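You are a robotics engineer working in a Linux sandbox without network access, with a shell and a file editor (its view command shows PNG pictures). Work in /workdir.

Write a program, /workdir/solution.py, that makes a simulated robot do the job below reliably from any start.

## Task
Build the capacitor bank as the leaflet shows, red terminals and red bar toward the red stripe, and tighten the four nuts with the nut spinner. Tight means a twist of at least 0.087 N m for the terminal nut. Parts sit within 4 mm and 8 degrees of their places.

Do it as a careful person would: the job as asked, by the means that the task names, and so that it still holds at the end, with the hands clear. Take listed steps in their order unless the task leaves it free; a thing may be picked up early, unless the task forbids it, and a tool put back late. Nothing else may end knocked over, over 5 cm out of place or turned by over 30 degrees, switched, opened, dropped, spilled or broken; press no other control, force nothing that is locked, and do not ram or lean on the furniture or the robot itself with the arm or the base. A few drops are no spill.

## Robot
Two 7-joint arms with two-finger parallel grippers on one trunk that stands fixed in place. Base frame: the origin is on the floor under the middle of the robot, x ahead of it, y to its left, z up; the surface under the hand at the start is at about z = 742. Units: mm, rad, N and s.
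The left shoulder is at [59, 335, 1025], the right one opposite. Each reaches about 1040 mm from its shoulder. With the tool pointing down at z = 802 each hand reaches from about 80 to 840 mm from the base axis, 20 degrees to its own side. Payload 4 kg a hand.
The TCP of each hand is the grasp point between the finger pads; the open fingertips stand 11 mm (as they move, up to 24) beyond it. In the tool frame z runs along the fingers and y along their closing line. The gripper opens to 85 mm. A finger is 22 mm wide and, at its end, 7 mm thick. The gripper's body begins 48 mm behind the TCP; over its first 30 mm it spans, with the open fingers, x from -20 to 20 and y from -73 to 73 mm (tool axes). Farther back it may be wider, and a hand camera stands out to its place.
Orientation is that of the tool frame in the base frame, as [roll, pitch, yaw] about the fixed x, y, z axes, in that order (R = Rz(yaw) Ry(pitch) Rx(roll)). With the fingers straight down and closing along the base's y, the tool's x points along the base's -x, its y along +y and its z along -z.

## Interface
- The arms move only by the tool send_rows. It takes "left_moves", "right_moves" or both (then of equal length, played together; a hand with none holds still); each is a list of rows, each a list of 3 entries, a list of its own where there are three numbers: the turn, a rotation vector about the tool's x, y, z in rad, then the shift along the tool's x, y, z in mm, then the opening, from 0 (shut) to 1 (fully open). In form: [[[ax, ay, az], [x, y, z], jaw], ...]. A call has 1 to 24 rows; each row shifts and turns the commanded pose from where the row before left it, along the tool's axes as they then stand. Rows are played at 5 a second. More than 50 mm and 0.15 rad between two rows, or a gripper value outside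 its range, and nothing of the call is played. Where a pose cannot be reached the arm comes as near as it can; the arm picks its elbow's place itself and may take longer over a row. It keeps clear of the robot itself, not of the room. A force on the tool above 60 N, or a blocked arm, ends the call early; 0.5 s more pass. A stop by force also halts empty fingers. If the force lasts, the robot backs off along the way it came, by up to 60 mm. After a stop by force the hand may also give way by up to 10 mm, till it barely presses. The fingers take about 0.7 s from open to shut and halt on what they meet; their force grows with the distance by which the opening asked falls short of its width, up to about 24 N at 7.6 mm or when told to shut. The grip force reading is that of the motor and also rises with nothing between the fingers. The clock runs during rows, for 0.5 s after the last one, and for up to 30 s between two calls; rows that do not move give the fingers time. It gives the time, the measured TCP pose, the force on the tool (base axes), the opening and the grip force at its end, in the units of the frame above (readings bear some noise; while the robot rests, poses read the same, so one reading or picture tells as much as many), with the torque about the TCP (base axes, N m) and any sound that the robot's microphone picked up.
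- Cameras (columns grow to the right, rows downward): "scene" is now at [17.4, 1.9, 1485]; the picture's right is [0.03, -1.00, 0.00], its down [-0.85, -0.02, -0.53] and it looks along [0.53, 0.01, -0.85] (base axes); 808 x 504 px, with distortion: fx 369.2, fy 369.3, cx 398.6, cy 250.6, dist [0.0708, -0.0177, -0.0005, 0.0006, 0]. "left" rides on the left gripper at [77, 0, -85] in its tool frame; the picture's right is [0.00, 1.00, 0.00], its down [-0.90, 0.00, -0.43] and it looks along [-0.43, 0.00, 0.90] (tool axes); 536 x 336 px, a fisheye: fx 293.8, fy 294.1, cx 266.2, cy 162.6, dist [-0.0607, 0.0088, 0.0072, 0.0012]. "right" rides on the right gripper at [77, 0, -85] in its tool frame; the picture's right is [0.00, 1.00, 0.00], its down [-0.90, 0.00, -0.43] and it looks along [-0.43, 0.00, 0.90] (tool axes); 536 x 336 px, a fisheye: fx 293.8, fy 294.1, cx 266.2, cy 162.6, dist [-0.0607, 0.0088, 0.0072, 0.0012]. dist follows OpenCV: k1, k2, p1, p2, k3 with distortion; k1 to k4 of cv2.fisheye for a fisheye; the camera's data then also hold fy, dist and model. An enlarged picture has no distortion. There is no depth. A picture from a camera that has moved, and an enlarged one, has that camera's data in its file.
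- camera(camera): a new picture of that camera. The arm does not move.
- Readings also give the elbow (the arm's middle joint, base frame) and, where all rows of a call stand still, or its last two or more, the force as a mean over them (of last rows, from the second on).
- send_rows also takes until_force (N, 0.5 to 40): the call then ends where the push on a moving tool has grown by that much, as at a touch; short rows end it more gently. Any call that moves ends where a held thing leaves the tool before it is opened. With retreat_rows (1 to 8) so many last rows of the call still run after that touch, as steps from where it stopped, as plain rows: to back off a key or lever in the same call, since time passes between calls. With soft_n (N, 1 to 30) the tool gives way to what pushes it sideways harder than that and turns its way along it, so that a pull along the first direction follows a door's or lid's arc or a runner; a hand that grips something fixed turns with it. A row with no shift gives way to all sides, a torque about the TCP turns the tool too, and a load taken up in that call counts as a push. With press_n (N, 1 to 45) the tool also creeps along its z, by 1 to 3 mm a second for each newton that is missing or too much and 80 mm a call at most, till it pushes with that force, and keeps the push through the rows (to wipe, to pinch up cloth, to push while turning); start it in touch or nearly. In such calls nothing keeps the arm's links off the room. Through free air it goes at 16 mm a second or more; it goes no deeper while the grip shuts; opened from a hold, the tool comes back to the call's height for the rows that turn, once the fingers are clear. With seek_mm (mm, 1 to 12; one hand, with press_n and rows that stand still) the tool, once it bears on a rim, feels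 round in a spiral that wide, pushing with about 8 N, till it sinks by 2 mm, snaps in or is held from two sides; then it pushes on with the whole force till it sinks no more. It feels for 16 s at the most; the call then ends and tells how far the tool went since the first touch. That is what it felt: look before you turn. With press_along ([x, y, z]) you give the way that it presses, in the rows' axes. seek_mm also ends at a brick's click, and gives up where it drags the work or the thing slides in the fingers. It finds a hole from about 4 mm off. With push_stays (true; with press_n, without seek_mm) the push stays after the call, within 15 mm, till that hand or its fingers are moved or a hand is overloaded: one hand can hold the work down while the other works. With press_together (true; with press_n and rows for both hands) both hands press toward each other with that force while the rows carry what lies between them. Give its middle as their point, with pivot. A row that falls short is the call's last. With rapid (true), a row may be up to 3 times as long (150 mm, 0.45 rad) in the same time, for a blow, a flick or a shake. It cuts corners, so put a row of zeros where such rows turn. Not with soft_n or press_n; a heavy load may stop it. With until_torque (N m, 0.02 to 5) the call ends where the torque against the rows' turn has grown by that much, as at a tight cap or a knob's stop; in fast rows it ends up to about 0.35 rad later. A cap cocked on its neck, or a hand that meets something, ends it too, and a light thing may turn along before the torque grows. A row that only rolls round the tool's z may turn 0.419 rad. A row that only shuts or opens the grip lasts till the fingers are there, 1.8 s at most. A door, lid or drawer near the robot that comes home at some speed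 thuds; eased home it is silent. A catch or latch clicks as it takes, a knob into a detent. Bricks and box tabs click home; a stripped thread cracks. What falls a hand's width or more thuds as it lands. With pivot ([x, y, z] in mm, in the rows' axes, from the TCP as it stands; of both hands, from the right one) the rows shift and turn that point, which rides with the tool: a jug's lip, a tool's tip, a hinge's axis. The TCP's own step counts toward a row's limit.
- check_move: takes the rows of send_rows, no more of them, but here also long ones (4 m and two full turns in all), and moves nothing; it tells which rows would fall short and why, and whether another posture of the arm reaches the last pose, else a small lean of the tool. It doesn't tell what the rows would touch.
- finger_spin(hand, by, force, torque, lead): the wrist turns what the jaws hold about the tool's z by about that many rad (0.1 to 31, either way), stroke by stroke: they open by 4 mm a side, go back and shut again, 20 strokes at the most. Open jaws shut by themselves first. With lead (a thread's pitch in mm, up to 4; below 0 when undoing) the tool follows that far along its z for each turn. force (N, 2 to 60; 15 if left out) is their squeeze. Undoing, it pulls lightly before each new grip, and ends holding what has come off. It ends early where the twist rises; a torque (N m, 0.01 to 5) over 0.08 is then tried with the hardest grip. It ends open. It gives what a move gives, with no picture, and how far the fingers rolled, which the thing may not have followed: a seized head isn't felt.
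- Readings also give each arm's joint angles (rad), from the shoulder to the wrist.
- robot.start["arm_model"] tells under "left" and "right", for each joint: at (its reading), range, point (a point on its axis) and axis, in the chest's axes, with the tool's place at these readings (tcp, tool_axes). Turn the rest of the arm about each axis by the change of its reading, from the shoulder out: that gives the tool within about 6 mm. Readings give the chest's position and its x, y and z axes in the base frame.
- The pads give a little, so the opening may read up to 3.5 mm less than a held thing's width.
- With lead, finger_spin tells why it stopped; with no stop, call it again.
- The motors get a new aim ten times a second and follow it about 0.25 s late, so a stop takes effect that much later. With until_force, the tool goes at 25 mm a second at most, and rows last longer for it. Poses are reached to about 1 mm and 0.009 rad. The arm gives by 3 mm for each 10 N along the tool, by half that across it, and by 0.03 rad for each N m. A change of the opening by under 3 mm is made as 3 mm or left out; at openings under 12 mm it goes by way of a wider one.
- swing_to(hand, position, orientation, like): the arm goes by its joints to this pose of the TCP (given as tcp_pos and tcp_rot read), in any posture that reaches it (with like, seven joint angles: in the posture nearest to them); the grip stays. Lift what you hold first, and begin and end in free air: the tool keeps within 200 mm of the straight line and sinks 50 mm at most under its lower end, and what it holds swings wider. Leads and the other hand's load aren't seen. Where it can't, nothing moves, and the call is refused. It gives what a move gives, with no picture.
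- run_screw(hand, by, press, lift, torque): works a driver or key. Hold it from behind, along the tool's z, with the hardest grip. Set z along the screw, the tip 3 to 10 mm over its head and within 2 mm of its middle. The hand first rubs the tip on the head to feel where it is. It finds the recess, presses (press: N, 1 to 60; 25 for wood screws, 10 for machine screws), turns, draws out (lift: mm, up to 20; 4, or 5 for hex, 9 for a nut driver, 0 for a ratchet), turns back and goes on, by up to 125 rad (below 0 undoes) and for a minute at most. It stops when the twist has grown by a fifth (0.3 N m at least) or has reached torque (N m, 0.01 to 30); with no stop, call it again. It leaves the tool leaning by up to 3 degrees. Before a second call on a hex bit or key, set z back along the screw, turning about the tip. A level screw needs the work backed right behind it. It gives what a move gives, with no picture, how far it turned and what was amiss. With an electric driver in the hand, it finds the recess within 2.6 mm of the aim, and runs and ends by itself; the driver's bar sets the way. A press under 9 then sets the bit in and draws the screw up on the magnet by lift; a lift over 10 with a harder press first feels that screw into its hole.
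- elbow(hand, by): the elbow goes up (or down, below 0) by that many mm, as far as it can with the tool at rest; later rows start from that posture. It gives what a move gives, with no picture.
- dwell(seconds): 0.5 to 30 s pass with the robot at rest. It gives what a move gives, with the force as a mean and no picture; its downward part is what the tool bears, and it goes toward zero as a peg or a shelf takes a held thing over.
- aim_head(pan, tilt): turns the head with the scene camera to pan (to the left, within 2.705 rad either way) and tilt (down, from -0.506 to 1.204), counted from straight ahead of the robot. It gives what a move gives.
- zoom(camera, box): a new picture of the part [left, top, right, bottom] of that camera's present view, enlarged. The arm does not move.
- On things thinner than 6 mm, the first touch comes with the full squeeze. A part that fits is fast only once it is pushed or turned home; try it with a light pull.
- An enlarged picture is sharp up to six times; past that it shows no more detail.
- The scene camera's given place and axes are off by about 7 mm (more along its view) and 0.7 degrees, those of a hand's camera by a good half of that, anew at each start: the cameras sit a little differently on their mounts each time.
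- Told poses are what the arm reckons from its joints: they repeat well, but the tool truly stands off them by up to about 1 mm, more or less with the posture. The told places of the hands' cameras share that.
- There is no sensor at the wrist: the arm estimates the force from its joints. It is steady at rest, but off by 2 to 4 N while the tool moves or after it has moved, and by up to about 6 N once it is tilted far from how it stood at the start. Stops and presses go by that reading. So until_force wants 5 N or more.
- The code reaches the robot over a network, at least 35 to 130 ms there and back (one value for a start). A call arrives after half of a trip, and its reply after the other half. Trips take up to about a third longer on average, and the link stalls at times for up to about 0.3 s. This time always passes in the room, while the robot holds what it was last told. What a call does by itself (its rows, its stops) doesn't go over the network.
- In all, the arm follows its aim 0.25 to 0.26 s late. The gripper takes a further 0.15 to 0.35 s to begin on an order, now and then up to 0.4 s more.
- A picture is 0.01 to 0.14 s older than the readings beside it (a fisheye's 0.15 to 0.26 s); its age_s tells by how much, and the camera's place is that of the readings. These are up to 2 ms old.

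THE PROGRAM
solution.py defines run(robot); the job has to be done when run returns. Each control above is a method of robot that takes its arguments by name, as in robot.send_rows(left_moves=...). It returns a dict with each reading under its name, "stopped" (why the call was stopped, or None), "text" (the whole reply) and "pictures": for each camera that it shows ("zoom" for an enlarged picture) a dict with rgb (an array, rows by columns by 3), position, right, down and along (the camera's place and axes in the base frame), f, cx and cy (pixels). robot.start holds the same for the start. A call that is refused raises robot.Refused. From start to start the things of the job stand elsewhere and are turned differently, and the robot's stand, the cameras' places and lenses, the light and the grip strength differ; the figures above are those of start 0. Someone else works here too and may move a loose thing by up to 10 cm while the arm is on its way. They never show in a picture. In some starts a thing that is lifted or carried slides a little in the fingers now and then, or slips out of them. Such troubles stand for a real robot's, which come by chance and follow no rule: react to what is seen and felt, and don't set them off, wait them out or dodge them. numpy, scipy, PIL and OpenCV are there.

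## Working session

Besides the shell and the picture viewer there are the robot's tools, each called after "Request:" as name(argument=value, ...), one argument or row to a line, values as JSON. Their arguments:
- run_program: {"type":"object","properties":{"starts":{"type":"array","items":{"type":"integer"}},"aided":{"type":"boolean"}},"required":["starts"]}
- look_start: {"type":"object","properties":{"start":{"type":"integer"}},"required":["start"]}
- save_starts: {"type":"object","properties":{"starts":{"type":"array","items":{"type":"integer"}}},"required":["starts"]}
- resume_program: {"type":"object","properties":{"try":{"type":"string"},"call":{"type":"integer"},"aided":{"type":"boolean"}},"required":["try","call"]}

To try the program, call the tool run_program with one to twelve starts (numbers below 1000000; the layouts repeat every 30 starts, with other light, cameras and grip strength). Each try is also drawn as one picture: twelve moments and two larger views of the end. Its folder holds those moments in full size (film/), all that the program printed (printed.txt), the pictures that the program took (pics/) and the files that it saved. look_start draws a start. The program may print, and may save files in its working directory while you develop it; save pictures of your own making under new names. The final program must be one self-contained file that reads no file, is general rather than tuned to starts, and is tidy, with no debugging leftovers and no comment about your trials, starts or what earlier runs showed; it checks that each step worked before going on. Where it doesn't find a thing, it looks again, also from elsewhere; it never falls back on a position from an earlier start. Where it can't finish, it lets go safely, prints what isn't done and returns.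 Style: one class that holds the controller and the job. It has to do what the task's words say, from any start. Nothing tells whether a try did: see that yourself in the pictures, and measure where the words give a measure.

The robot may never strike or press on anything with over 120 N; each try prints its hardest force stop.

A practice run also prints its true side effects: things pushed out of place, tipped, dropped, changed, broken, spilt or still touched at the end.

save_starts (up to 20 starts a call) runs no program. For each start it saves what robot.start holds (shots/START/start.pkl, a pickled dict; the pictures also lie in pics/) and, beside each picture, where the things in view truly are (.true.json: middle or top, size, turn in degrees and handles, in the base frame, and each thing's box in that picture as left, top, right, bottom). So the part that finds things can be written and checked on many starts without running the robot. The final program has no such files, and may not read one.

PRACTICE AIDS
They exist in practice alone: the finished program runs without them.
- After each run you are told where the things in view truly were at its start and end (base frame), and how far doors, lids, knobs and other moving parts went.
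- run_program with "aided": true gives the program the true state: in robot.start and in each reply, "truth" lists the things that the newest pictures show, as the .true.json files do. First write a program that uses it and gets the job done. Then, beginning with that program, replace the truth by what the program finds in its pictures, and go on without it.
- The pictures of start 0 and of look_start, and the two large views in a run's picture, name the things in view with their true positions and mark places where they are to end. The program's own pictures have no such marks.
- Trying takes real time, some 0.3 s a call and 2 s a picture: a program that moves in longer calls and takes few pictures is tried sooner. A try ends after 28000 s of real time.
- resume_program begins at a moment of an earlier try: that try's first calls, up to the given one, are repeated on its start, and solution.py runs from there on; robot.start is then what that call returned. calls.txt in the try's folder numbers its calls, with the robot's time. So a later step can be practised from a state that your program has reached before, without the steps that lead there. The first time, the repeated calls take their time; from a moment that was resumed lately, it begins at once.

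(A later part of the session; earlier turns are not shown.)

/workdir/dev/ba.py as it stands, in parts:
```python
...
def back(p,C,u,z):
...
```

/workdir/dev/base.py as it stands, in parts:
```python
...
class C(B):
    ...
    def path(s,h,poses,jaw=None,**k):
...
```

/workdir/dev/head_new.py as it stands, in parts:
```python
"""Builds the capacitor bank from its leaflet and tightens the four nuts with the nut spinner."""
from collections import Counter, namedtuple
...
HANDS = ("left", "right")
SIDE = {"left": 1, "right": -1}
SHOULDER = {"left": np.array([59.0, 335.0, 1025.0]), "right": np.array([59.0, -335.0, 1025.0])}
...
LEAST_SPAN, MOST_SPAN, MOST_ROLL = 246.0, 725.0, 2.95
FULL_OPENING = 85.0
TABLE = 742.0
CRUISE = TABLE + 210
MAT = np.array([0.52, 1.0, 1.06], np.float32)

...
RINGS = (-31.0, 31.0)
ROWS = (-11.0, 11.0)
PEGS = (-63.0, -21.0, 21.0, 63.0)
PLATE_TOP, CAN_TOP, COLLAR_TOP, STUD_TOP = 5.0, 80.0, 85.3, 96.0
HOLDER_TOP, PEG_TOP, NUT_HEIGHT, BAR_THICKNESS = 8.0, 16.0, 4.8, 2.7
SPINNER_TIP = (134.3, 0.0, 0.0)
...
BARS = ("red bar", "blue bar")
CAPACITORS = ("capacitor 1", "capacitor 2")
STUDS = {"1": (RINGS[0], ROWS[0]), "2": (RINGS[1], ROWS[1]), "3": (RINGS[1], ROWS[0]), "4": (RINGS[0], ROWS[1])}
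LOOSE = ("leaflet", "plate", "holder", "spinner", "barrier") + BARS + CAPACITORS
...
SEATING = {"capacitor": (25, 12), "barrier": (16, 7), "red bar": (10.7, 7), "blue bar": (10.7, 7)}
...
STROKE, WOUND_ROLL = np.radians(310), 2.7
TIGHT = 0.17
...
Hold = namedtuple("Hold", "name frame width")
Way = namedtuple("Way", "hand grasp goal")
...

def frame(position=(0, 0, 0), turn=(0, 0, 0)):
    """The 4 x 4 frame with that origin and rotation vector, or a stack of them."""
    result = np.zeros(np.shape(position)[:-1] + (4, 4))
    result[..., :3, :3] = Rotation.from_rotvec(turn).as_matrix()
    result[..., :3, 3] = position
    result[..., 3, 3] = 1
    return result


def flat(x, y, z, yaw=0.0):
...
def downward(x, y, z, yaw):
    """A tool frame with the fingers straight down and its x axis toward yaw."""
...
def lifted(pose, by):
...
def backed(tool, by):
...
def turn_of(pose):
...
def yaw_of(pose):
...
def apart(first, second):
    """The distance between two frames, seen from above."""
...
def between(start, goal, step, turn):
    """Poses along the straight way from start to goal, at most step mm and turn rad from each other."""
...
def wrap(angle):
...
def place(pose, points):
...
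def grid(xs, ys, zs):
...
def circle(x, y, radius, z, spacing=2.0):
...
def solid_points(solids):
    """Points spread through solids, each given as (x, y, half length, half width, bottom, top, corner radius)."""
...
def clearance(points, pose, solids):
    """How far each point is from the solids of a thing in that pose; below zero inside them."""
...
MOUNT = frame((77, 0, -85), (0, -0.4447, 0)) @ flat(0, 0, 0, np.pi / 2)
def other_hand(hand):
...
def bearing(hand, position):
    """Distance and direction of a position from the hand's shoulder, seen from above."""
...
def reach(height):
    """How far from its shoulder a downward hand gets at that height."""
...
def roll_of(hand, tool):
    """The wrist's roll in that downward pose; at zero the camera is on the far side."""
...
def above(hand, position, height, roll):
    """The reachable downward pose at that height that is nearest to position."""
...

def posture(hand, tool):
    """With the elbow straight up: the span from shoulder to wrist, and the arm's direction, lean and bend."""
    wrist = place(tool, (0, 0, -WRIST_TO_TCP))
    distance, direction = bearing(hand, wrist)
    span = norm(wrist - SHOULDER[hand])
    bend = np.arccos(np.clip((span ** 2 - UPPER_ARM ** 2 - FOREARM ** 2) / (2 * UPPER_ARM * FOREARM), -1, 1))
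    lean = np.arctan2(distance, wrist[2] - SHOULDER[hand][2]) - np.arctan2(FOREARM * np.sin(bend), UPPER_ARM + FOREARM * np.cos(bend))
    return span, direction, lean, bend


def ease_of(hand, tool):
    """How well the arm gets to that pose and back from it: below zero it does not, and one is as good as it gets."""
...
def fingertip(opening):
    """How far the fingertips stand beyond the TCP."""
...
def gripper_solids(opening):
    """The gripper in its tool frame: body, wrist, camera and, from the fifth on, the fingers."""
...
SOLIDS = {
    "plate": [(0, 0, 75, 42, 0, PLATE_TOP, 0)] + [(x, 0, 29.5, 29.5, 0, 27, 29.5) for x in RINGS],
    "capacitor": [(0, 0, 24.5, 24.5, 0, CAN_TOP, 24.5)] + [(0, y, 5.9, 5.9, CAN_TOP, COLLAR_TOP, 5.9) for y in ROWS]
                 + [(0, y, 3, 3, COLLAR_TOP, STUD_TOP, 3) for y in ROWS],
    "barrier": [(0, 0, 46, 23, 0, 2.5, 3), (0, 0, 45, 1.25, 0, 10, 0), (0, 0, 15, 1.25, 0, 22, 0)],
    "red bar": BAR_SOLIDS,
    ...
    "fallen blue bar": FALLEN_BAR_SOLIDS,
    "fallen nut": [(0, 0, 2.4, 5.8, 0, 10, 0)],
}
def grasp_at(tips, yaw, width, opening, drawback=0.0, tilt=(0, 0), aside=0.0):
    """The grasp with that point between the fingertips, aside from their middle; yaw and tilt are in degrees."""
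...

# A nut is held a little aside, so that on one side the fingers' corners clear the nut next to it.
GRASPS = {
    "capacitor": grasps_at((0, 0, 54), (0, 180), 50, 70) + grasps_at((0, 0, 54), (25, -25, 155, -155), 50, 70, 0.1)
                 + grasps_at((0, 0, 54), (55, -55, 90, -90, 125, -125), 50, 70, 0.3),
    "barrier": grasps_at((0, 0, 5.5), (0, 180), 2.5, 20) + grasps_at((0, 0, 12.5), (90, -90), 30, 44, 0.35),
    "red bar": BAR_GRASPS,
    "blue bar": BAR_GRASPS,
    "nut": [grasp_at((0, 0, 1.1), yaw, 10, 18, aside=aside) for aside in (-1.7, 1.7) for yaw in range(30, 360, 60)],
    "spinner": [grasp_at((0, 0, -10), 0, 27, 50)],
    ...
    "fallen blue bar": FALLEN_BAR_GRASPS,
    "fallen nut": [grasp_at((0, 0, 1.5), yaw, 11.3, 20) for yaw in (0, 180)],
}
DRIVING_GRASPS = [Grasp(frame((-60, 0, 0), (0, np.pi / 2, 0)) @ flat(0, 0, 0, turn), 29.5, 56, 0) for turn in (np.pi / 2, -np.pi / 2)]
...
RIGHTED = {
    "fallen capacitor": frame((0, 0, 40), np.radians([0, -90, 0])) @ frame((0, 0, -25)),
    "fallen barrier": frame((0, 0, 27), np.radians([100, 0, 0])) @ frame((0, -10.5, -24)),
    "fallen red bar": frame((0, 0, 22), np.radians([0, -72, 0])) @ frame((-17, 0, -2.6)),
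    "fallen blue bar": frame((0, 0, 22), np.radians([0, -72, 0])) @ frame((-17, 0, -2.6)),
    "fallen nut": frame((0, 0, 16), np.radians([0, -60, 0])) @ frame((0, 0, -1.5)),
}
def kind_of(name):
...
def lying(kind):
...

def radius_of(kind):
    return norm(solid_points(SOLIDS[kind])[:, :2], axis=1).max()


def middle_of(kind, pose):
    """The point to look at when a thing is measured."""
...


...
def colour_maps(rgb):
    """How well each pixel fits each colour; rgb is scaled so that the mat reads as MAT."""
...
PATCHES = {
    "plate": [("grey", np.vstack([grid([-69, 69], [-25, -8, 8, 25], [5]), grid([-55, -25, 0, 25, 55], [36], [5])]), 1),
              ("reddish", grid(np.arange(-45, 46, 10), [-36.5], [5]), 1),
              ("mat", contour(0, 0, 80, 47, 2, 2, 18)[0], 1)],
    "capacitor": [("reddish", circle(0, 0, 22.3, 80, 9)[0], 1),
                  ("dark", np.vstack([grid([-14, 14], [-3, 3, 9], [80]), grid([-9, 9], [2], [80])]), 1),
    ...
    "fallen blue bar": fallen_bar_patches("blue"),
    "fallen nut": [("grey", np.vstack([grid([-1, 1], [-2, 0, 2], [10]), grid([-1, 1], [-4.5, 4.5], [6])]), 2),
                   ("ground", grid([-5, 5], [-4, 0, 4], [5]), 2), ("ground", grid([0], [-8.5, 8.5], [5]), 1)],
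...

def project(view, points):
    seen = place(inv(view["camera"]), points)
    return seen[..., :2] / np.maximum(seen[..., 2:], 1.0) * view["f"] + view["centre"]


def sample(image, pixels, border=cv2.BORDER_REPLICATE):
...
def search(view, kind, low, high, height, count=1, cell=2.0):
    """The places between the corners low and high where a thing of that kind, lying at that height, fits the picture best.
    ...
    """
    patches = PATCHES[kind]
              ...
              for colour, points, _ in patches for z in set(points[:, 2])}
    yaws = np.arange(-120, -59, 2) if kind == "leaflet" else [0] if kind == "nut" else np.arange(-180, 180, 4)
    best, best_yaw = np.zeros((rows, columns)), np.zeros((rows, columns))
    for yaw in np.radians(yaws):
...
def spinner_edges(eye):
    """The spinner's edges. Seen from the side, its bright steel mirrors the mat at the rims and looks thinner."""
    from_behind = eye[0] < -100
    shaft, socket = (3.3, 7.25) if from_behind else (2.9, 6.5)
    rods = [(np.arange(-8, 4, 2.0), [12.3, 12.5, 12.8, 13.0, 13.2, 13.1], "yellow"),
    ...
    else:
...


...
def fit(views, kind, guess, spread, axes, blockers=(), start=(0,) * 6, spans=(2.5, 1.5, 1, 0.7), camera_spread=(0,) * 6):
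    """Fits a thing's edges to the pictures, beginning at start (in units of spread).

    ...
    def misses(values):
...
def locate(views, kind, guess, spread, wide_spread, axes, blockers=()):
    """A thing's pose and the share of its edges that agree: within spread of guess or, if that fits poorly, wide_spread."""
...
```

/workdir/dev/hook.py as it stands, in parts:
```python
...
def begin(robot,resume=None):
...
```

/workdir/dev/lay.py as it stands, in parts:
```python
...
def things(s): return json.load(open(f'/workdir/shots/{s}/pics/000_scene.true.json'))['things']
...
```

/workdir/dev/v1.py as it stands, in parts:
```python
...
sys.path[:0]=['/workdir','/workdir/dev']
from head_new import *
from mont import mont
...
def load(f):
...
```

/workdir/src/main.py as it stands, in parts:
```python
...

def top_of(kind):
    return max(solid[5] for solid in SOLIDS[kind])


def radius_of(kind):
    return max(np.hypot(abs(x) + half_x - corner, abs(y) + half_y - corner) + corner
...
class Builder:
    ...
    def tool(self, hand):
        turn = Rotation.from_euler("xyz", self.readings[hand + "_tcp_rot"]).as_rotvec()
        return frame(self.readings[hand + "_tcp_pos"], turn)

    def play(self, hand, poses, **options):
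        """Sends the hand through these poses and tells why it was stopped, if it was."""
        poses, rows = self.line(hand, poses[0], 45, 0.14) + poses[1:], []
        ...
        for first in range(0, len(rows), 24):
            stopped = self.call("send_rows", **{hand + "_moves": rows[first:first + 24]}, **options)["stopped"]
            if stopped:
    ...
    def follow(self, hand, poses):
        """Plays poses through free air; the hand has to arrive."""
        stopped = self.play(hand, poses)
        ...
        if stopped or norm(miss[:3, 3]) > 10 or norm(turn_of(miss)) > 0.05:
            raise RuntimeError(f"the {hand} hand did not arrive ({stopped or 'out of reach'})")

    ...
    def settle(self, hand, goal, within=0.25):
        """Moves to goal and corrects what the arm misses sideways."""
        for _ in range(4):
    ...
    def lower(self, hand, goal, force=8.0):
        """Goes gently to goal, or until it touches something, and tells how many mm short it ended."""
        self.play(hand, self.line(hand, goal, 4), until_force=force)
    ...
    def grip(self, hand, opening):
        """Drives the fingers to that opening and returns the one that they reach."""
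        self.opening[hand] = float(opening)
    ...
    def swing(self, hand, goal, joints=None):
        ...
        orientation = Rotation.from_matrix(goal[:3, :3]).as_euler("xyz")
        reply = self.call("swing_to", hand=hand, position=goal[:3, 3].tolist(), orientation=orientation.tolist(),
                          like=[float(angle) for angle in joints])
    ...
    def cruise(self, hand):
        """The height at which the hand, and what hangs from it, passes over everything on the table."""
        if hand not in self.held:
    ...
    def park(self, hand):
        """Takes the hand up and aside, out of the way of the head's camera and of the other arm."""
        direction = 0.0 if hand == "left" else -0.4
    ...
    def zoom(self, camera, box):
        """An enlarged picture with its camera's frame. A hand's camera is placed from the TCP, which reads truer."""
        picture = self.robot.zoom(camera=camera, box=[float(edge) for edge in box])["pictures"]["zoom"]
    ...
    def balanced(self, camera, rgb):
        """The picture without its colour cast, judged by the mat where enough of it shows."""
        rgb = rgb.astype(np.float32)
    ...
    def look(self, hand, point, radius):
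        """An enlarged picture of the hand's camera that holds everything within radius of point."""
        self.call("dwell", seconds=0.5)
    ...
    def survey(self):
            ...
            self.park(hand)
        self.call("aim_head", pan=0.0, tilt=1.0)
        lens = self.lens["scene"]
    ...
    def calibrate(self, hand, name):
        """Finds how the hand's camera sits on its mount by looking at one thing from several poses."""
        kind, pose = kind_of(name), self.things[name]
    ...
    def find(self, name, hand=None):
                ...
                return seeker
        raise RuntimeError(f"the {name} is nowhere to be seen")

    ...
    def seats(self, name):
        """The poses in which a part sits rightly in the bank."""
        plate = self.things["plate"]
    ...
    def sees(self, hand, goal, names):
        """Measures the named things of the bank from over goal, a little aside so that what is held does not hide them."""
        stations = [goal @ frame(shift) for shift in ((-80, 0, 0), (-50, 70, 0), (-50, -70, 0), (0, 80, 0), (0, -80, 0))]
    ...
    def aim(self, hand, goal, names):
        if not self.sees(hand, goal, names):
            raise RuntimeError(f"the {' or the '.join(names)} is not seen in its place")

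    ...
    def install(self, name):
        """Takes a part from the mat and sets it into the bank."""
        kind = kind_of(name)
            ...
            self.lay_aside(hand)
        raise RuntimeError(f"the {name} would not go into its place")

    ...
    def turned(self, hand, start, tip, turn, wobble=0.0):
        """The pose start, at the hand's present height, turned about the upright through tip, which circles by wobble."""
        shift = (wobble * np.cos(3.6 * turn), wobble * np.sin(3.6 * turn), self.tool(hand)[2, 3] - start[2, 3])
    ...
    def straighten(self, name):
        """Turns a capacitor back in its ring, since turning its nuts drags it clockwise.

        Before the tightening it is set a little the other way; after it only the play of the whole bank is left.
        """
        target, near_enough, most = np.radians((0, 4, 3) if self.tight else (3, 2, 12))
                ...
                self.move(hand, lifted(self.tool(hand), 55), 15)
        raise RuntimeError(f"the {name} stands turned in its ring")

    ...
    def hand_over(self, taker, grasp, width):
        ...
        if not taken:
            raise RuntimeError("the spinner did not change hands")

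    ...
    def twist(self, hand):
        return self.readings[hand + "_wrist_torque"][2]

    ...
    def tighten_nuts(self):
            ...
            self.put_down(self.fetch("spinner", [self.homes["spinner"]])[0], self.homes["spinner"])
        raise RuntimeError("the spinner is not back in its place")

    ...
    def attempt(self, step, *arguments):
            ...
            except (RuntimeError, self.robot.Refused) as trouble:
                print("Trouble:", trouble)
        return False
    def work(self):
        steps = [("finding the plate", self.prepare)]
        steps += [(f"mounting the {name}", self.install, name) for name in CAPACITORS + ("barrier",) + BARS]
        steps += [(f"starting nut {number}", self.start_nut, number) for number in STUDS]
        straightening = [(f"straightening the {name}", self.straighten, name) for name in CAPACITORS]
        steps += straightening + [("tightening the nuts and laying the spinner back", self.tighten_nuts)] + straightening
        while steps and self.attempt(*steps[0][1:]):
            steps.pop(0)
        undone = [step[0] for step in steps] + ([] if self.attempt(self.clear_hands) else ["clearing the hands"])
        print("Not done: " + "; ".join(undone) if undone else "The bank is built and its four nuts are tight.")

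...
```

```bash
cd /workdir/dev; python3 - <<'EOF'
s=open('head_new.py').read()
def rep(a,b):
    global s
    assert s.count(a)==1,(s.count(a),a)
    s=s.replace(a,b)
rep('''    shaft, socket = (3.3, 7.25) if from_behind else (2.9, 6.5)''','''    shaft, socket = (3.3, 7.25) if norm(eye[1:]) < 125 else (2.9, 6.5)''')
rep('''Seen from the side, its bright''','''From afar, its bright''')
a=s.index('    "fallen nut": [("grey"');b=s.index('}\n\n\ndef project')
s=s[:a]+'''    "fallen nut": [("grey", grid([-1.2, 1.2], [-1.2, 1.2], [10]), 1), ("ground", circle(0, 0, 8.5, 5, 3)[0], 2)],\n'''+s[b:]
rep('''[0] if kind == "nut" else np.arange(-180''','''[0] if "nut" in kind else np.arange(-180''')
rep('''"fallen nut": [(0, 0, 2.4, 5.8, 0, 10, 0)],''','''"fallen nut": [(0, 0, 5.8, 5.8, 0, 10, 5.8)],''')
rep('''[grasp_at((0, 0, 1.5), yaw, 11.3, 20) for yaw in (0, 180)]''','''[grasp_at((0, 0, 2), yaw, 10, 20) for yaw in range(0, 360, 30)]''')
rep('''frame((0, 0, 16), np.radians([0, -60, 0])) @ frame((0, 0, -1.5))''','''frame((0, 0, 18), np.radians([35, 35, 0])) @ frame((0, 0, -2))''')
rep('''# A nut is held a little aside, so that on one side the fingers' corners clear the nut next to it.
''','''# A nut is held a little aside, so that on one side the fingers' corners clear the nut next to it in the bank,
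# or far aside, to get it away from a peg.
NUT_ASIDE = 1.7
''')
rep('''    "nut": [grasp_at((0, 0, 1.1), yaw, 10, 18, aside=aside) for aside in (-1.7, 1.7) for yaw in range(30, 360, 60)],''',
'''    "nut": [grasp_at((0, 0, 1.1), yaw, 10, 18, aside=aside) for aside in (-NUT_ASIDE, NUT_ASIDE, -7, 7) for yaw in range(30, 360, 60)],''')
rep('''CRUISE = TABLE + 210
''','''CRUISE, PARKED = TABLE + 210, TABLE + 438
''')
rep('''def posture(hand, tool):''','''def rolled(hand, point, roll, tip):
    """The downward pose with that roll of the wrist in which tip, given in the tool's frame, is at point."""
    return downward(*point, bearing(hand, point)[1] + roll) @ frame(-tip)


def posture(hand, tool):''')
rep('''def radius_of(kind):''','''def top_of(kind):
    return max(solid[5] for solid in SOLIDS[kind])


def radius_of(kind):''')
rep('''def middle_of(kind, pose):''','''def ways_to(kind, poses, hands=HANDS):
    """All ways of bringing a thing of that kind into one of these poses."""
    return [Way(hand, grasp, pose @ grasp.frame) for hand in hands for grasp in GRASPS[kind] for pose in poses]


def middle_of(kind, pose):''')
open('head_new.py','w').write(s)
EOF
cat > body_new.py <<'EOF'


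class Builder:
    """Controls both arms and does the job. A step that goes wrong raises RuntimeError and is begun afresh."""

    def __init__(self, robot):
        self.robot, self.readings, self.lens = robot, robot.start, robot.start["pictures"]
        self.opening = dict.fromkeys(HANDS, FULL_OPENING)
        self.level = dict.fromkeys(HANDS, TABLE)
        self.correction, self.gain = {}, {}
        self.things, self.held = {}, {}
        self.fallen, self.mounted, self.tight = set(), [], []
        self.misses = Counter()
        self.overview = self.spinner_home = None

    # Arms

    def call(self, control, **arguments):
        """Uses one of the robot's controls, and notices when a held thing has slipped out."""
        self.readings = getattr(self.robot, control)(**arguments)
        stopped = self.readings["stopped"]
        for hand, hold in list(self.held.items()):
            if self.width(hand) < 0.6 * hold.width or f"({hand} hand): the held thing left" in (stopped or ""):
                self.release(hand, 10)
                raise RuntimeError(f"the {hold.name} has slipped out of the {hand} hand")
        return stopped

    def tool(self, hand):
        turn = Rotation.from_euler("xyz", self.readings[hand + "_tcp_rot"]).as_rotvec()
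        return frame(self.readings[hand + "_tcp_pos"], turn)

    def width(self, hand):
        return self.readings[hand + "_width"]

    def play(self, hand, poses, **options):
        """Sends the hand through these poses and tells why it was stopped, if it was."""
        rows = []
        for before, after in zip([self.tool(hand)] + poses, poses):
            step = inv(before) @ after
            only_rolls = norm(step[:3, 3]) < 1.2 and norm(turn_of(step)[:2]) < 0.004
            parts = [before] + between(before, after, 45, 0.4 if only_rolls else 0.14)
            for step in (inv(first) @ second for first, second in zip(parts, parts[1:])):
                rows.append([turn_of(step).tolist(), step[:3, 3].tolist(), self.opening[hand] / FULL_OPENING])
        for first in range(0, len(rows), 24):
            stopped = self.call("send_rows", **{hand + "_moves": rows[first:first + 24]}, **options)
            if stopped:
                return stopped
        return None

    def follow(self, hand, poses):
        """Plays poses through free air; the hand has to arrive."""
        stopped = self.play(hand, poses)
        miss = inv(poses[-1]) @ self.tool(hand)
        if stopped or norm(miss[:3, 3]) > 10 or norm(turn_of(miss)) > 0.05:
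            raise RuntimeError(f"the {hand} hand did not arrive ({stopped or 'out of reach'})")

    def move(self, hand, goal, step=40.0):
        self.follow(hand, between(self.tool(hand), goal, step, 0.13))

    def settle(self, hand, goal):
        """Moves to goal and corrects what the arm misses sideways."""
        for _ in range(4):
            self.move(hand, goal, 25)
            if apart(self.tool(hand), goal) < 0.5:
                return

    def approach(self, hand, goal, force=8.0, step=4.0):
        """Goes gently to goal, or until it touches something, and tells how many mm short it ended."""
        self.play(hand, between(self.tool(hand), goal, step, 0.13), until_force=force)
        return (inv(self.tool(hand)) @ goal)[2, 3]

    def grip(self, hand, opening):
        """Drives the fingers to that opening and returns the one that they reach."""
        self.opening[hand] = float(min(opening, FULL_OPENING))
        self.play(hand, [self.tool(hand)] * 3)
        return self.width(hand)

    def swing(self, hand, goal):
        """Goes by the joints to a downward pose, with the elbow straight up."""
        _, direction, lean, bend = posture(hand, goal)
        joints = [-SIDE[hand] * direction, lean, 0, bend, 0, np.pi - lean - bend, -SIDE[hand] * roll_of(hand, goal)]
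        orientation = Rotation.from_matrix(goal[:3, :3]).as_euler("xyz")
        stopped = self.call("swing_to", hand=hand, position=goal[:3, 3].tolist(), orientation=orientation.tolist(),
                            like=[float(angle) for angle in joints])
        if stopped:
            raise RuntimeError(f"the {hand} arm was stopped ({stopped})")

    def cruise(self, hand):
        """The height at which the hand, and what hangs from it, passes over everything on the table."""
        if hand not in self.held:
            return CRUISE
        hold = self.held[hand]
        return max(CRUISE, TABLE + 135 + place(hold.frame, solid_points(SOLIDS[self.kind(hold.name)]))[:, 2].max())

    def travel(self, hand, goal):
        """Takes the hand, pointing down, over everything on the table to the place above goal."""
        start, end = self.tool(hand)[:3, 3], goal[:3, 3]
        roll = np.clip(roll_of(hand, self.tool(hand)), -MOST_ROLL, MOST_ROLL)
        corners = [start] + [np.r_[point[:2], max(point[2], self.cruise(hand))] for point in (start, end)]
        poses = []
        for first, last in zip(corners, corners[1:]):
            count = int(np.ceil(norm(last - first) / 32))
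            poses += [above(hand, point, point[2], roll) for point in np.linspace(first, last, count + 1)[1:]]
        if poses:
            self.follow(hand, poses)
        self.swing(hand, above(hand, end, corners[-1][2], np.clip(roll_of(hand, goal), -2.9, 2.9)))

    def park(self, hand):
        """Takes the hand up and aside, out of the way of the head's camera and of the other arm."""
        direction = 0.0 if hand == "left" else -0.4
        x, y = SHOULDER[hand][:2] + 345 * np.array([np.cos(direction), np.sin(direction)])
        if norm(self.tool(hand)[:3, 3] - (x, y, PARKED)) > 20:
            self.travel(hand, downward(x, y, PARKED, direction + SIDE[hand] * np.pi / 2))

    def use(self, hand):
        self.park(other_hand(hand))

    def hover(self, hand, position, back=0.0):
        """Takes the hand over position; that many mm back from it, its camera looks down more steeply."""
        self.use(hand)
        roll = 0.0 if back else np.clip(roll_of(hand, self.tool(hand)), -2.5, 2.5)
        self.travel(hand, above(hand, position, CRUISE, roll) @ frame((-back, 0, 0)))

    # Pictures

    def zoom(self, camera, box):
        """An enlarged picture with its camera's frame. A hand's camera is placed from the TCP, which reads truer."""
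        picture = self.robot.zoom(camera=camera, box=[float(edge) for edge in box])["pictures"]["zoom"]
        axes = np.column_stack([picture["right"], picture["down"], picture["along"]])
        pose = frame(picture["position"], Rotation.from_matrix(axes).as_rotvec())
        if camera in HANDS:
            pose[:3, 3] = self.tool(camera)[:3, 3] + pose[:3, :3] @ MOUNT[:3, :3].T @ MOUNT[:3, 3]
        rgb = self.balanced(camera, picture["rgb"].astype(np.float32))
        return {"rgb": rgb, "smooth": cv2.GaussianBlur(rgb, (0, 0), 0.8), "maps": colour_maps(rgb), "f": picture["f"],
                "centre": (picture["cx"], picture["cy"]), "camera": pose @ self.correction.get(camera, np.eye(4)),
                "gripper": [(self.tool(hand), gripper_solids(self.width(hand))[4 * (hand == camera):]) for hand in HANDS]}

    def balanced(self, camera, rgb):
        """The picture without its colour cast, judged by the mat where enough of it shows."""
        red, green, blue = cv2.split(rgb)
        mat = (red < 0.7 * green) & (abs(blue - 1.05 * green) < 0.2 * green) & (green > 30)
        if mat.mean() > 0.15 or camera not in self.gain:
            self.gain[camera] = MAT / np.median(rgb[mat] if mat.any() else rgb.reshape(-1, 3), axis=0)
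        return rgb * self.gain[camera]

    def look(self, hand, point, radius):
        """An enlarged picture of the hand's camera that holds everything within radius of point."""
        self.call("dwell", seconds=0.5)
        lens = self.lens[hand]
        seen = place(inv(self.tool(hand) @ MOUNT @ self.correction.get(hand, np.eye(4))), point)
        angle = np.arctan2(norm(seen[:2]), seen[2])
        bent = angle * (1 + lens["dist"][0] * angle ** 2)
        middle = seen[:2] / max(norm(seen[:2]), 1e-6) * bent * lens["f"] + (lens["cx"], lens["cy"])
        size = np.array(lens["rgb"].shape[1::-1])
        half = np.clip(lens["f"] * np.arctan2(radius, norm(seen)), 55, 0.45 * size.min())
        middle = np.clip(middle, half, size - half)
        return self.zoom(hand, np.r_[middle - half, middle + half])

    # Finding things

    def kind(self, name):
        return "fallen " * (name in self.fallen) + kind_of(name)

    def obstacles(self, *but):
        return [(pose, SOLIDS[self.kind(name)]) for name, pose in self.things.items() if name not in but]

    def vacant(self, pose, *but):
        """Whether none of the noted things stands in that place."""
        return all(clearance(pose[:3, 3] + (0, 0, 3), *obstacle) > 2 for obstacle in self.obstacles(*but))

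    def note(self, name, pose):
        """Notes where a thing stands. What is mounted goes with the plate, and a twin cannot be in the same place."""
        for other in list(self.things):
            if name == "plate" and other in self.mounted:
                self.things[other] = pose @ inv(self.things[name]) @ self.things[other]
            elif {name, other} == set(CAPACITORS) and other not in self.mounted and apart(pose, self.things[other]) < 30:
                del self.things[other]
        self.things[name] = pose
        self.fallen.discard(name)

    def glimpses(self, name):
        """The places where the head's last picture shows something like that thing."""
        return [pose for score, pose in search(self.overview, kind_of(name), (200, -460), (860, 400), TABLE, 4) if score > 0.45]

    def survey(self, *but):
        """Looks over the mat with the head's camera and notes roughly where the loose things lie."""
        for hand in HANDS:
            self.park(hand)
        self.call("aim_head", pan=0.0, tilt=1.0)
        lens = self.lens["scene"]
        self.overview = self.zoom("scene", np.tile([lens["cx"], lens["cy"]], 2) + lens["f"] * np.array([-0.62, -0.45, 0.62, 0.33]))
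        names = [name for name in LOOSE if name not in list(but) + self.mounted + [hold.name for hold in self.held.values()]]
        for name in names:
            self.things.pop(name, None)
        for name in names:
            for pose in [pose for pose in self.glimpses(name) if self.vacant(pose)][:1]:
                self.note(name, pose)

    def blockers(self, name, guess):
        """What may hide the named thing, if it is at guess: the bank's other parts and what the hands hold."""
        shift = guess @ inv(self.things[name]) if name == "plate" and self.mounted else np.eye(4)
        return ([(shift @ self.things[other], SOLIDS[kind_of(other)]) for other in self.mounted if other != name]
                + [(self.tool(hand) @ hold.frame, SOLIDS[self.kind(hold.name)]) for hand, hold in self.held.items()])

    def measure(self, hand, name, guesses, view, slack):
        """Looks for a thing's edges within twice slack of each guess and notes the best fit; tells whether there was one."""
        kind = kind_of(name)
        turn = {"stud": 0, "nut": 0.27}.get(kind, slack / radius_of(kind))
        spread = np.array([slack, slack, 0 if hand in self.correction else 6, 0, 0, turn])
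        found, best = None, 0.77 if kind in ("nut", "stud") else 0.65
        for guess in guesses:
            if best < 0.85:
                pose, agreement = locate([view], kind, guess, spread, spread, flat(*guess[:3, 3], yaw_of(guess)), self.blockers(name, guess))
                if agreement > best:
                    found, best = pose, agreement
        if found is not None:
            self.note(name, found)
        return found is not None

    def inspect(self, hand, name, guess=None):
        """Takes a close picture of a thing, at guess or where it is noted, and measures it."""
        kind, guess = kind_of(name), self.things[name] if guess is None else guess
        return self.measure(hand, name, [guess], self.look(hand, middle_of(kind, guess), radius_of(kind) + 12), 2.5)

    def candidates(self, hand, view, name, kind, position, span):
        """Scores and places, within span of position, that look like a thing of that kind and are not taken; the best first.

        A nut may lie on the holder as well as on the mat.
        """
        small, found = "nut" in kind, []
        ignored = [name] if small or "fallen" in kind else [other for other in self.things if name == "plate" or other not in self.mounted]
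        for height in (0, HOLDER_TOP)[:1 + small]:
            for score, pose in search(view, kind, position[:2] - span, position[:2] + span, self.level[hand] + height, 3 + 7 * small, 2 - small):
                rests = not height or not self.vacant(lifted(pose, -5), name)
                if score > (0.75 if small else 0.6) and rests and self.vacant(pose, *ignored):
                    found.append((score, pose))
        return sorted(found, key=lambda entry: -entry[0])

    def recognise(self, hand, name, view, places):
        """Measures an upright thing at one of these places. By their colours alone, a bar's two ends look alike."""
        turns = (0, np.pi) if name in BARS else (0,)
        return self.measure(hand, name, [pose @ flat(0, 0, 0, turn) for pose in places for turn in turns], view, 4)

    def examine(self, hand, name, position):
        """Looks closely from above at what may be the named thing, upright or fallen over; tells whether it is."""
        kind = kind_of(name)
        self.hover(hand, position, 40)
        view = self.look(hand, position, 2 * radius_of(kind) + 20)
        upright, fallen = (self.candidates(hand, view, name, each, position, radius_of(kind)) for each in (kind, "fallen " + kind))
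        if self.recognise(hand, name, view, [pose for _, pose in upright]):
            return True
        if fallen and fallen[0][0] > max([0.72] + [score for score, _ in upright]):
            self.note(name, fallen[0][1])
            self.fallen.add(name)
            return True
        return False

    def sight(self, hand, name, position):
        """Looks with the hand's camera for a loose thing at or near position; tells whether it was found."""
        kind = kind_of(name)
        self.hover(hand, position)
        view = self.look(hand, np.r_[position[:2], TABLE], 200)
        doubtful = self.candidates(hand, view, name, kind, position, 125)
        if kind != "nut":
            noted = [self.things[name]] if name in self.things else []
            if self.recognise(hand, name, view, noted + [pose for _, pose in doubtful]):
                return hand in self.correction or self.calibrate(hand, name)
            doubtful = []
        if "fallen " + kind in PATCHES:
            doubtful += self.candidates(hand, view, name, "fallen " + kind, position, 125)
        return any(self.examine(hand, name, pose[:3, 3]) for _, pose in doubtful[:4])

    def calibrate(self, hand, name):
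        """Finds how the hand's camera sits on its mount by looking at one thing from several poses."""
        pose = self.things[name]
        first = np.copysign(1.6, roll_of(hand, self.tool(hand)))
        views = []
        for roll, height, tilts in ((first, 1000, [0]), (0, CRUISE, [0.35, -0.35]), (-first, 890, [0])):
            station = above(hand, pose[:3, 3], height, roll)
            self.travel(hand, station)
            for tilt in tilts:
                self.move(hand, station @ frame(turn=(tilt, 0, 0)))
                views.append(self.look(hand, pose[:3, 3], radius_of(name) + 25))
            self.move(hand, station)
        pose, agreement, change = fit(views, name, pose, (10, 10, 10, 0, 0, 0.05), pose, spans=(14, 10, 7, 4, 2, 1, 0.7, 0.7),
                                      camera_spread=(5, 5, 5, 0.01, 0.01, 0.01))
        if agreement < 0.8:
            raise RuntimeError(f"the {name} was not seen alike from all sides")
        self.correction[hand], self.level[hand] = change, pose[2, 3]
        self.note(name, pose)
        return True

    @staticmethod
    def nearer_hand(position, hands=HANDS):
        return min(hands, key=lambda hand: bearing(hand, position)[0] - 250 * (hand == "left"))

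    def finds_on_peg(self, name):
        """Looks for a nut on the holder's pegs."""
        self.find("holder")
        holder = self.things["holder"]
        hand = min(HANDS, key=lambda each: self.tool(each)[2, 3])
        pegs = np.roll(PEGS, -sum(kind_of(other) == "nut" for other in self.mounted))
        return any(self.inspect(hand, name, holder @ flat(x, 0, PEG_TOP)) for x in pegs)

    def find(self, name, hands=HANDS):
        """Locates a loose thing: where it was last seen, else where it belongs or the head sees it, else all over the mat."""
        def seen_near(positions):
            return any(self.sight(self.nearer_hand(position, hands), name, position) for position in positions)

        last = self.things[name][:3, 3] if name in self.things else None
        if last is not None and seen_near([last]):
            return
        if name != "plate":
            self.things.pop(name, None)
        if kind_of(name) == "nut":
            if self.finds_on_peg(name):
                return
            hints = [self.things[other] for other in ("holder", "plate")]
        else:
            self.survey(name)
            hints = self.glimpses(name)
        sweep = grid(np.arange(280, 701, 140), np.arange(300, -261, -140), [TABLE])
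        middle = sweep.mean(axis=0) if last is None else last
        if not seen_near([pose[:3, 3] for pose in hints] + sorted(sweep, key=lambda position: norm(position - middle))):
            raise RuntimeError(f"the {name} is nowhere to be seen")

    # Handling things

    def room(self, name, tool, opening):
        """How much room the gripper has, in that pose, to all but the named thing and what lies under its fingertips."""
        points = place(tool, solid_points(gripper_solids(opening)))
        lowest = points[:, 2].min()
        return min([100] + [clearance(points, pose, [solid for solid in solids if pose[2, 3] + solid[5] > lowest]).min()
                            for pose, solids in self.obstacles(name)])

    def plan(self, name, pose, ways):
        """The merit of the best of these ways of taking a thing from that pose, and that way, if any is possible."""
        options = [(-np.inf, None)]
        for hand, grasp, goal in ways:
            taking = pose @ grasp.frame
            ease = min(ease_of(hand, taking), ease_of(hand, goal), 0.6)
            if ease > 0:
                ease = min(ease, self.room(name, taking, grasp.opening) / 15, self.room(name, taking, grasp.width) / 15,
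                           self.room(name, goal, grasp.width + 7) + 2)
            if ease > 0:
                drawbacks = grasp.drawback + 0.2 * self.misses[name, hand, id(grasp)] + 0.2 * (hand == "right")
                options.append((ease - drawbacks - 0.02 * abs(roll_of(hand, taking) - roll_of(hand, goal)), Way(hand, grasp, goal)))
        return max(options, key=lambda option: option[0])

    def free_places(self, name):
        """The freest poses on the bare mat, within reach of both hands, in which the thing can be left standing."""
        self.survey(name, "holder")
        kind = self.kind(name)
        upright = RIGHTED.get(kind, lying(kind))
        outline = place(upright, solid_points(SOLIDS[kind])) * (1, 1, 0)
        spots = [spot for spot in grid(np.arange(300, 601, 30), np.arange(-180, 151, 30), [TABLE])
                 if max(bearing(hand, spot)[0] for hand in HANDS) < reach(CRUISE) - 20]
        poses = [flat(*spot, yaw) for spot in spots for yaw in np.arange(8) * np.pi / 4]
        points = np.array([place(pose, outline) for pose in poses])
        room = np.min([clearance(points + (0, 0, 2), *obstacle).min(axis=1) for obstacle in self.obstacles(name)], axis=0)
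        freedom = np.minimum(room, 60) * sample(self.overview["maps"]["mat"], project(self.overview, points)).mean(axis=1) ** 4
        return [poses[index] @ upright for index in np.argsort(-freedom)[:64] if freedom[index] > 3]

    def pick(self, name, way):
        """Takes a thing that has just been found."""
        hand, grasp, _ = way
        over = 40 if name in self.fallen else top_of(kind_of(name)) - place(grasp.frame, (0, 0, fingertip(grasp.width)))[2] + 8
        self.use(hand)
        self.opening[hand] = grasp.opening
        self.misses[name, hand, id(grasp)] += 1
        self.travel(hand, self.things[name] @ grasp.frame)
        self.move(hand, backed(self.things[name] @ grasp.frame, over + 20))
        if name not in self.fallen and not self.inspect(hand, name):
            raise RuntimeError(f"the {name} is not where it was")
        goal = self.things[name] @ grasp.frame
        self.settle(hand, backed(goal, over))
        if self.approach(hand, goal) > 2:
            raise RuntimeError(f"the fingers met something on their way to the {name}")
        self.settle(hand, goal)
        if not grasp.width / 3 < self.grip(hand, 0) < grasp.width + 2.5:
            raise RuntimeError(f"the fingers did not get hold of the {name}")
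        self.misses[name, hand, id(grasp)] -= 1
        if name == "spinner" and self.spinner_home is None:
            self.spinner_home = self.things[name]
        del self.things[name]
        self.held[hand] = Hold(name, inv(grasp.frame), self.width(hand))
        self.move(hand, lifted(self.tool(hand), over + 10), 15)
        self.check_hold(hand)

    def check_hold(self, hand):
        """Measures how the held thing sits in the fingers, and returns its frame in the tool's frame."""
        hold, tool = self.held[hand], self.tool(hand)
        if hold.name in self.fallen:
            return hold.frame
        kind, guess = kind_of(hold.name), tool @ hold.frame
        views = [self.look(hand, middle_of(kind, guess), radius_of(kind) + 12)]
        spreads = (1.0, 0.7, 1.0, 0.005, 0.01, 0.02), (1.5, 0.5, 4, 0.005, 0.06, 0.015)
        if self.drives(hand):
            views.append(self.look(hand, place(guess, (120, 0, 0)), 28))
            spreads = (0.3, 0.5, 2, 0.004, 0.02, 0.004), (1, 0.5, 6, 0.012, 0.03, 0.004)
        pose, agreement = locate(views, kind, guess, *spreads, tool @ frame((0, 0, 12)))
        if agreement > 0.55:
            self.held[hand] = hold._replace(frame=inv(tool) @ pose)
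        return self.held[hand].frame

    def release(self, hand, wider):
        """Opens the fingers that much wider than what they held, which is then noted on the table below."""
        name, held_frame, width = self.held.pop(hand)
        pose = self.tool(hand) @ held_frame
        self.note(name, flat(*pose[:2, 3], self.level[hand], yaw_of(pose)) @ lying(kind_of(name)))
        self.grip(hand, width + wider)

    def let_go(self, hand, wider):
        self.release(hand, wider)
        self.move(hand, backed(self.tool(hand), 45), 15)

    def put_down(self, hand, pose):
        """Sets the held thing on the mat in that pose."""
        self.travel(hand, pose @ inv(self.held[hand].frame))
        self.move(hand, lifted(pose @ inv(self.held[hand].frame), 30))
        goal = pose @ inv(self.check_hold(hand))
        self.move(hand, lifted(goal, 8), 15)
        self.approach(hand, lifted(goal, -6), 6, 2)
        self.let_go(hand, 14)

    def lay_aside(self, hand):
        """Sets what the hand holds on a free part of the mat."""
        name, held_frame, width = self.held[hand]

        def ease(pose):
            return min(ease_of(hand, pose @ inv(held_frame)), self.room(name, pose @ inv(held_frame), width + 14) / 15)

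        places = [pose for pose in self.free_places(name) if ease(pose) > 0]
        if not places:
            raise RuntimeError(f"there is no room for the {name}")
        self.put_down(hand, max(places, key=ease))

    def relocate(self, name, ways):
        """Sets a thing that has fallen over, or lies awkwardly, down where one of these ways can begin."""
        options = [(-np.inf, None, None)]
        for pose in self.free_places(name):
            merit, way = self.plan(name, self.things[name], ways_to(self.kind(name), [pose]))
            if way and name not in self.fallen:
                merit += self.plan(name, pose, ways)[0]
            options.append((merit, way, pose))
        _, way, pose = max(options, key=lambda option: option[0])
        if not way:
            raise RuntimeError(f"neither hand can get at the {name}")
        self.pick(name, way)
        self.put_down(way.hand, pose)

    def fetch(self, name, ways):
        """Gets a thing into a hand for the best of these ways, and returns that way."""
        for _ in range(4):
            self.find(name)
            way = name not in self.fallen and self.plan(name, self.things[name], ways)[1]
            if way:
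                self.pick(name, way)
                return way
            self.relocate(name, ways)
        raise RuntimeError(f"the {name} will not stand within reach")

    # Building the bank

    def seats(self, name):
        """The poses in which a part sits rightly in the bank."""
        plate = self.things["plate"]
        if name in CAPACITORS:
            return [plate @ flat(RINGS[CAPACITORS.index(name)], 0, PLATE_TOP)]
        height = plate[2, 3] + PLATE_TOP
        if name == "barrier":
            first, second = (self.things[capacitor][:2, 3] for capacitor in CAPACITORS)
            yaw = np.arctan2(*(second - first)[::-1])
            return [flat(*(first + second) / 2, height + CAN_TOP, yaw + turn) for turn in (0, np.pi)]
        barrier = self.things["barrier"]
        yaw = yaw_of(barrier) + np.pi * (np.cos(yaw_of(barrier) - yaw_of(plate)) < 0) + np.pi * BARS.index(name)
        return [flat(*barrier[:2, 3], height + COLLAR_TOP, yaw) @ flat(0, ROWS[0], 0)]

    def stud(self, nut):
        """The frame on the tip of the stud that a nut belongs on."""
        plate = self.things["plate"]
        return flat(*self.things["barrier"][:2, 3], plate[2, 3], yaw_of(plate)) @ flat(*STUDS[nut], PLATE_TOP + STUD_TOP)

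    def sees(self, hand, goal, names):
        """Measures the named things of the bank from over goal, a little aside so that what is held does not hide them."""
        stations = [goal @ frame(shift) for shift in ((-70, 0, 0), (-50, 70, 0), (-50, -70, 0), (0, 80, 0), (0, -80, 0))]
        missing = list(names)
        for station in sorted(stations, key=lambda pose: bearing(hand, pose[:3, 3])[0] > reach(self.cruise(hand))):
            self.travel(hand, station)
            missing = [name for name in missing if not self.inspect(hand, name)]
            if not missing:
                return True
        return False

    def aim(self, hand, goal, names):
        if not self.sees(hand, goal, names):
            raise RuntimeError(f"the {' or the '.join(names)} is not seen in its place")

    def confirm(self, hand, name, seat):
        """Looks whether a part that was let go of here sits in its seat; if so, it counts as mounted."""
        last_seen, self.things[name] = self.things[name], seat
        if not (self.inspect(hand, name) or self.sees(hand, self.tool(hand), [name])):
            self.things[name] = last_seen
        elif apart(seat, self.things[name]) < 3.5 and (name in STUDS or abs(yaw_of(inv(seat) @ self.things[name])) < np.radians(7.5)):
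            self.mounted.append(name)
        return name in self.mounted

    def already_in(self, name, seat):
        """Whether a part that slipped out over the bank has come down in its seat."""
        if name not in self.things or apart(self.things[name], seat) > 20:
            return False
        hand = self.nearer_hand(seat[:3, 3])
        self.hover(hand, seat[:3, 3], 60)
        return self.confirm(hand, name, seat)

    def insert(self, hand, seat):
        """Lowers the held part into its seat."""
        name = self.held[hand].name
        entry = SEATING[kind_of(name)][0]
        self.travel(hand, seat @ inv(self.held[hand].frame))
        for _ in range(3):
            self.move(hand, lifted(seat @ inv(self.held[hand].frame), entry + 18), 25)
            goal = seat @ inv(self.check_hold(hand))
            self.settle(hand, lifted(goal, entry + 2.5))
            if self.approach(hand, lifted(goal, -3)) > 5.5:
                self.play(hand, [self.tool(hand)] * 3, press_n=8, seek_mm=3)
            if self.tool(hand)[2, 3] - goal[2, 3] < 2.5:
                return
        self.move(hand, lifted(self.tool(hand), entry + 18), 10)
        raise RuntimeError(f"the {name} would not go into its place")

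    def install(self, name):
        """Takes a part from the mat and sets it into the bank."""
        kind = kind_of(name)
        if self.already_in(name, self.seats(name)[0]):
            return
        hand, grasp, goal = self.fetch(name, ways_to(kind, self.seats(name)))
        self.aim(hand, goal, {"capacitor": ["plate"], "barrier": CAPACITORS}.get(kind, ["barrier"]))
        seat = min(self.seats(name), key=lambda pose: norm(turn_of(inv(goal) @ pose @ grasp.frame)))
        self.insert(hand, seat)
        self.let_go(hand, SEATING[kind][1])
        if not self.confirm(hand, name, seat):
            raise RuntimeError(f"the {name} does not sit in its place")

    def turned(self, hand, start, tip, turn, wobble=0.0):
        """The pose start, at the hand's present height, turned about the upright through tip, which circles by wobble."""
        shift = (wobble * np.cos(3.6 * turn), wobble * np.sin(3.6 * turn), self.tool(hand)[2, 3] - start[2, 3])
        return frame(shift) @ start @ frame(tip, (0, 0, turn)) @ frame(-tip)

    def turning(self, hand, start, tip, first, last, step, wobble=0.0):
        """The turned poses from first to last, at most step rad apart."""
        turns = np.linspace(first, last, 2 + int(abs(last - first) / step))[1:]
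        return [self.turned(hand, start, tip, turn, wobble) for turn in turns]

    def nut_ways(self, nut):
        """The ways of holding a nut midway through half a turn on its stud, the fingers' short side toward the next stud."""
        stud, ways = self.stud(nut), []
        for hand in HANDS:
            outward = wrap(yaw_of(stud) + np.copysign(np.pi / 2, STUDS[nut][1]) - bearing(hand, stud[:3, 3])[1])
            roll, aside = (outward, -NUT_ASIDE) if abs(outward) < np.pi / 2 else (wrap(outward + np.pi), NUT_ASIDE)
            ways += [Way(hand, grasp, rolled(hand, stud[:3, 3], roll, inv(grasp.frame)[:3, 3]))
                     for grasp in GRASPS["nut"] if np.isclose(inv(grasp.frame)[0, 3], aside)]
        return ways

    def start_nut(self, nut):
        """Takes a nut, sets it on its stud and gives it its first two half turns with the fingers."""
        if self.already_in(nut, lifted(self.stud(nut), -1)):
            return
        if self.held:
            self.lay_spinner_back()
        hand, _, goal = self.fetch(nut, self.nut_ways(nut))
        first, last = np.clip(roll_of(hand, goal) + np.array([np.pi, -np.pi]) / 2, -2.9, 2.9)
        self.things["stud"] = self.stud(nut)
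        self.aim(hand, rolled(hand, goal[:3, 3], first, np.zeros(3)), ["stud"])
        stud = self.things.pop("stud")
        start = rolled(hand, stud[:3, 3], first, self.held[hand].frame[:3, 3])
        self.travel(hand, start)
        self.move(hand, lifted(start, 25))
        tip = self.check_hold(hand)[:3, 3]
        start = rolled(hand, stud[:3, 3], first, tip)
        self.settle(hand, lifted(start, 3))
        self.approach(hand, lifted(start, -4), 5)
        self.play(hand, [self.turned(hand, start, tip, 0)] * 3, press_n=5)
        self.play(hand, self.turning(hand, start, tip, 0, first - last, 0.24), press_n=5, until_torque=0.25)
        again = self.turned(hand, start, tip, 0)
        self.release(hand, 5)
        self.move(hand, lifted(self.tool(hand), 9))
        self.follow(hand, self.turning(hand, start, tip, roll_of(hand, start) - roll_of(hand, self.tool(hand)), 0, 0.38))
        if self.approach(hand, again, 6) < 2 and self.grip(hand, 0) > 8:
            self.play(hand, self.turning(hand, start, tip, 0, first - last, 0.24), press_n=5, until_torque=0.25)
        self.grip(hand, 15)
        self.move(hand, lifted(self.tool(hand), 30), 15)
        if not self.confirm(hand, nut, lifted(stud, -1)):
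            raise RuntimeError(f"the {nut} is not on its stud")

    def straighten(self, name):
        """Turns a capacitor back in its ring, since turning its nuts drags it clockwise.

        Before the tightening it is set a little the other way; after it only the play of the whole bank is left.
        """
        target, near_enough, most = np.radians((0, 4, 3) if self.tight else (3, 2, 12))
        nuts = [nut for row in ROWS for nut in STUDS if STUDS[nut] == (RINGS[CAPACITORS.index(name)], row)]
        grasps = [downward(0, 0, 62 + fingertip(50), yaw) for yaw in (0, np.pi)]
        hand, grasp = max(((hand, grasp) for hand in HANDS for grasp in grasps),
                          key=lambda option: ease_of(option[0], self.seats(name)[0] @ option[1]) + 0.1 * (option[0] == "left"))
        self.use(hand)
        self.opening[hand] = 64
        for tries_left in (2, 1, 0):
            self.aim(hand, self.seats(name)[0] @ grasp, ["plate"] + nuts)
            plate, first, second = self.things["plate"], *(self.things[nut][:2, 3] for nut in nuts)
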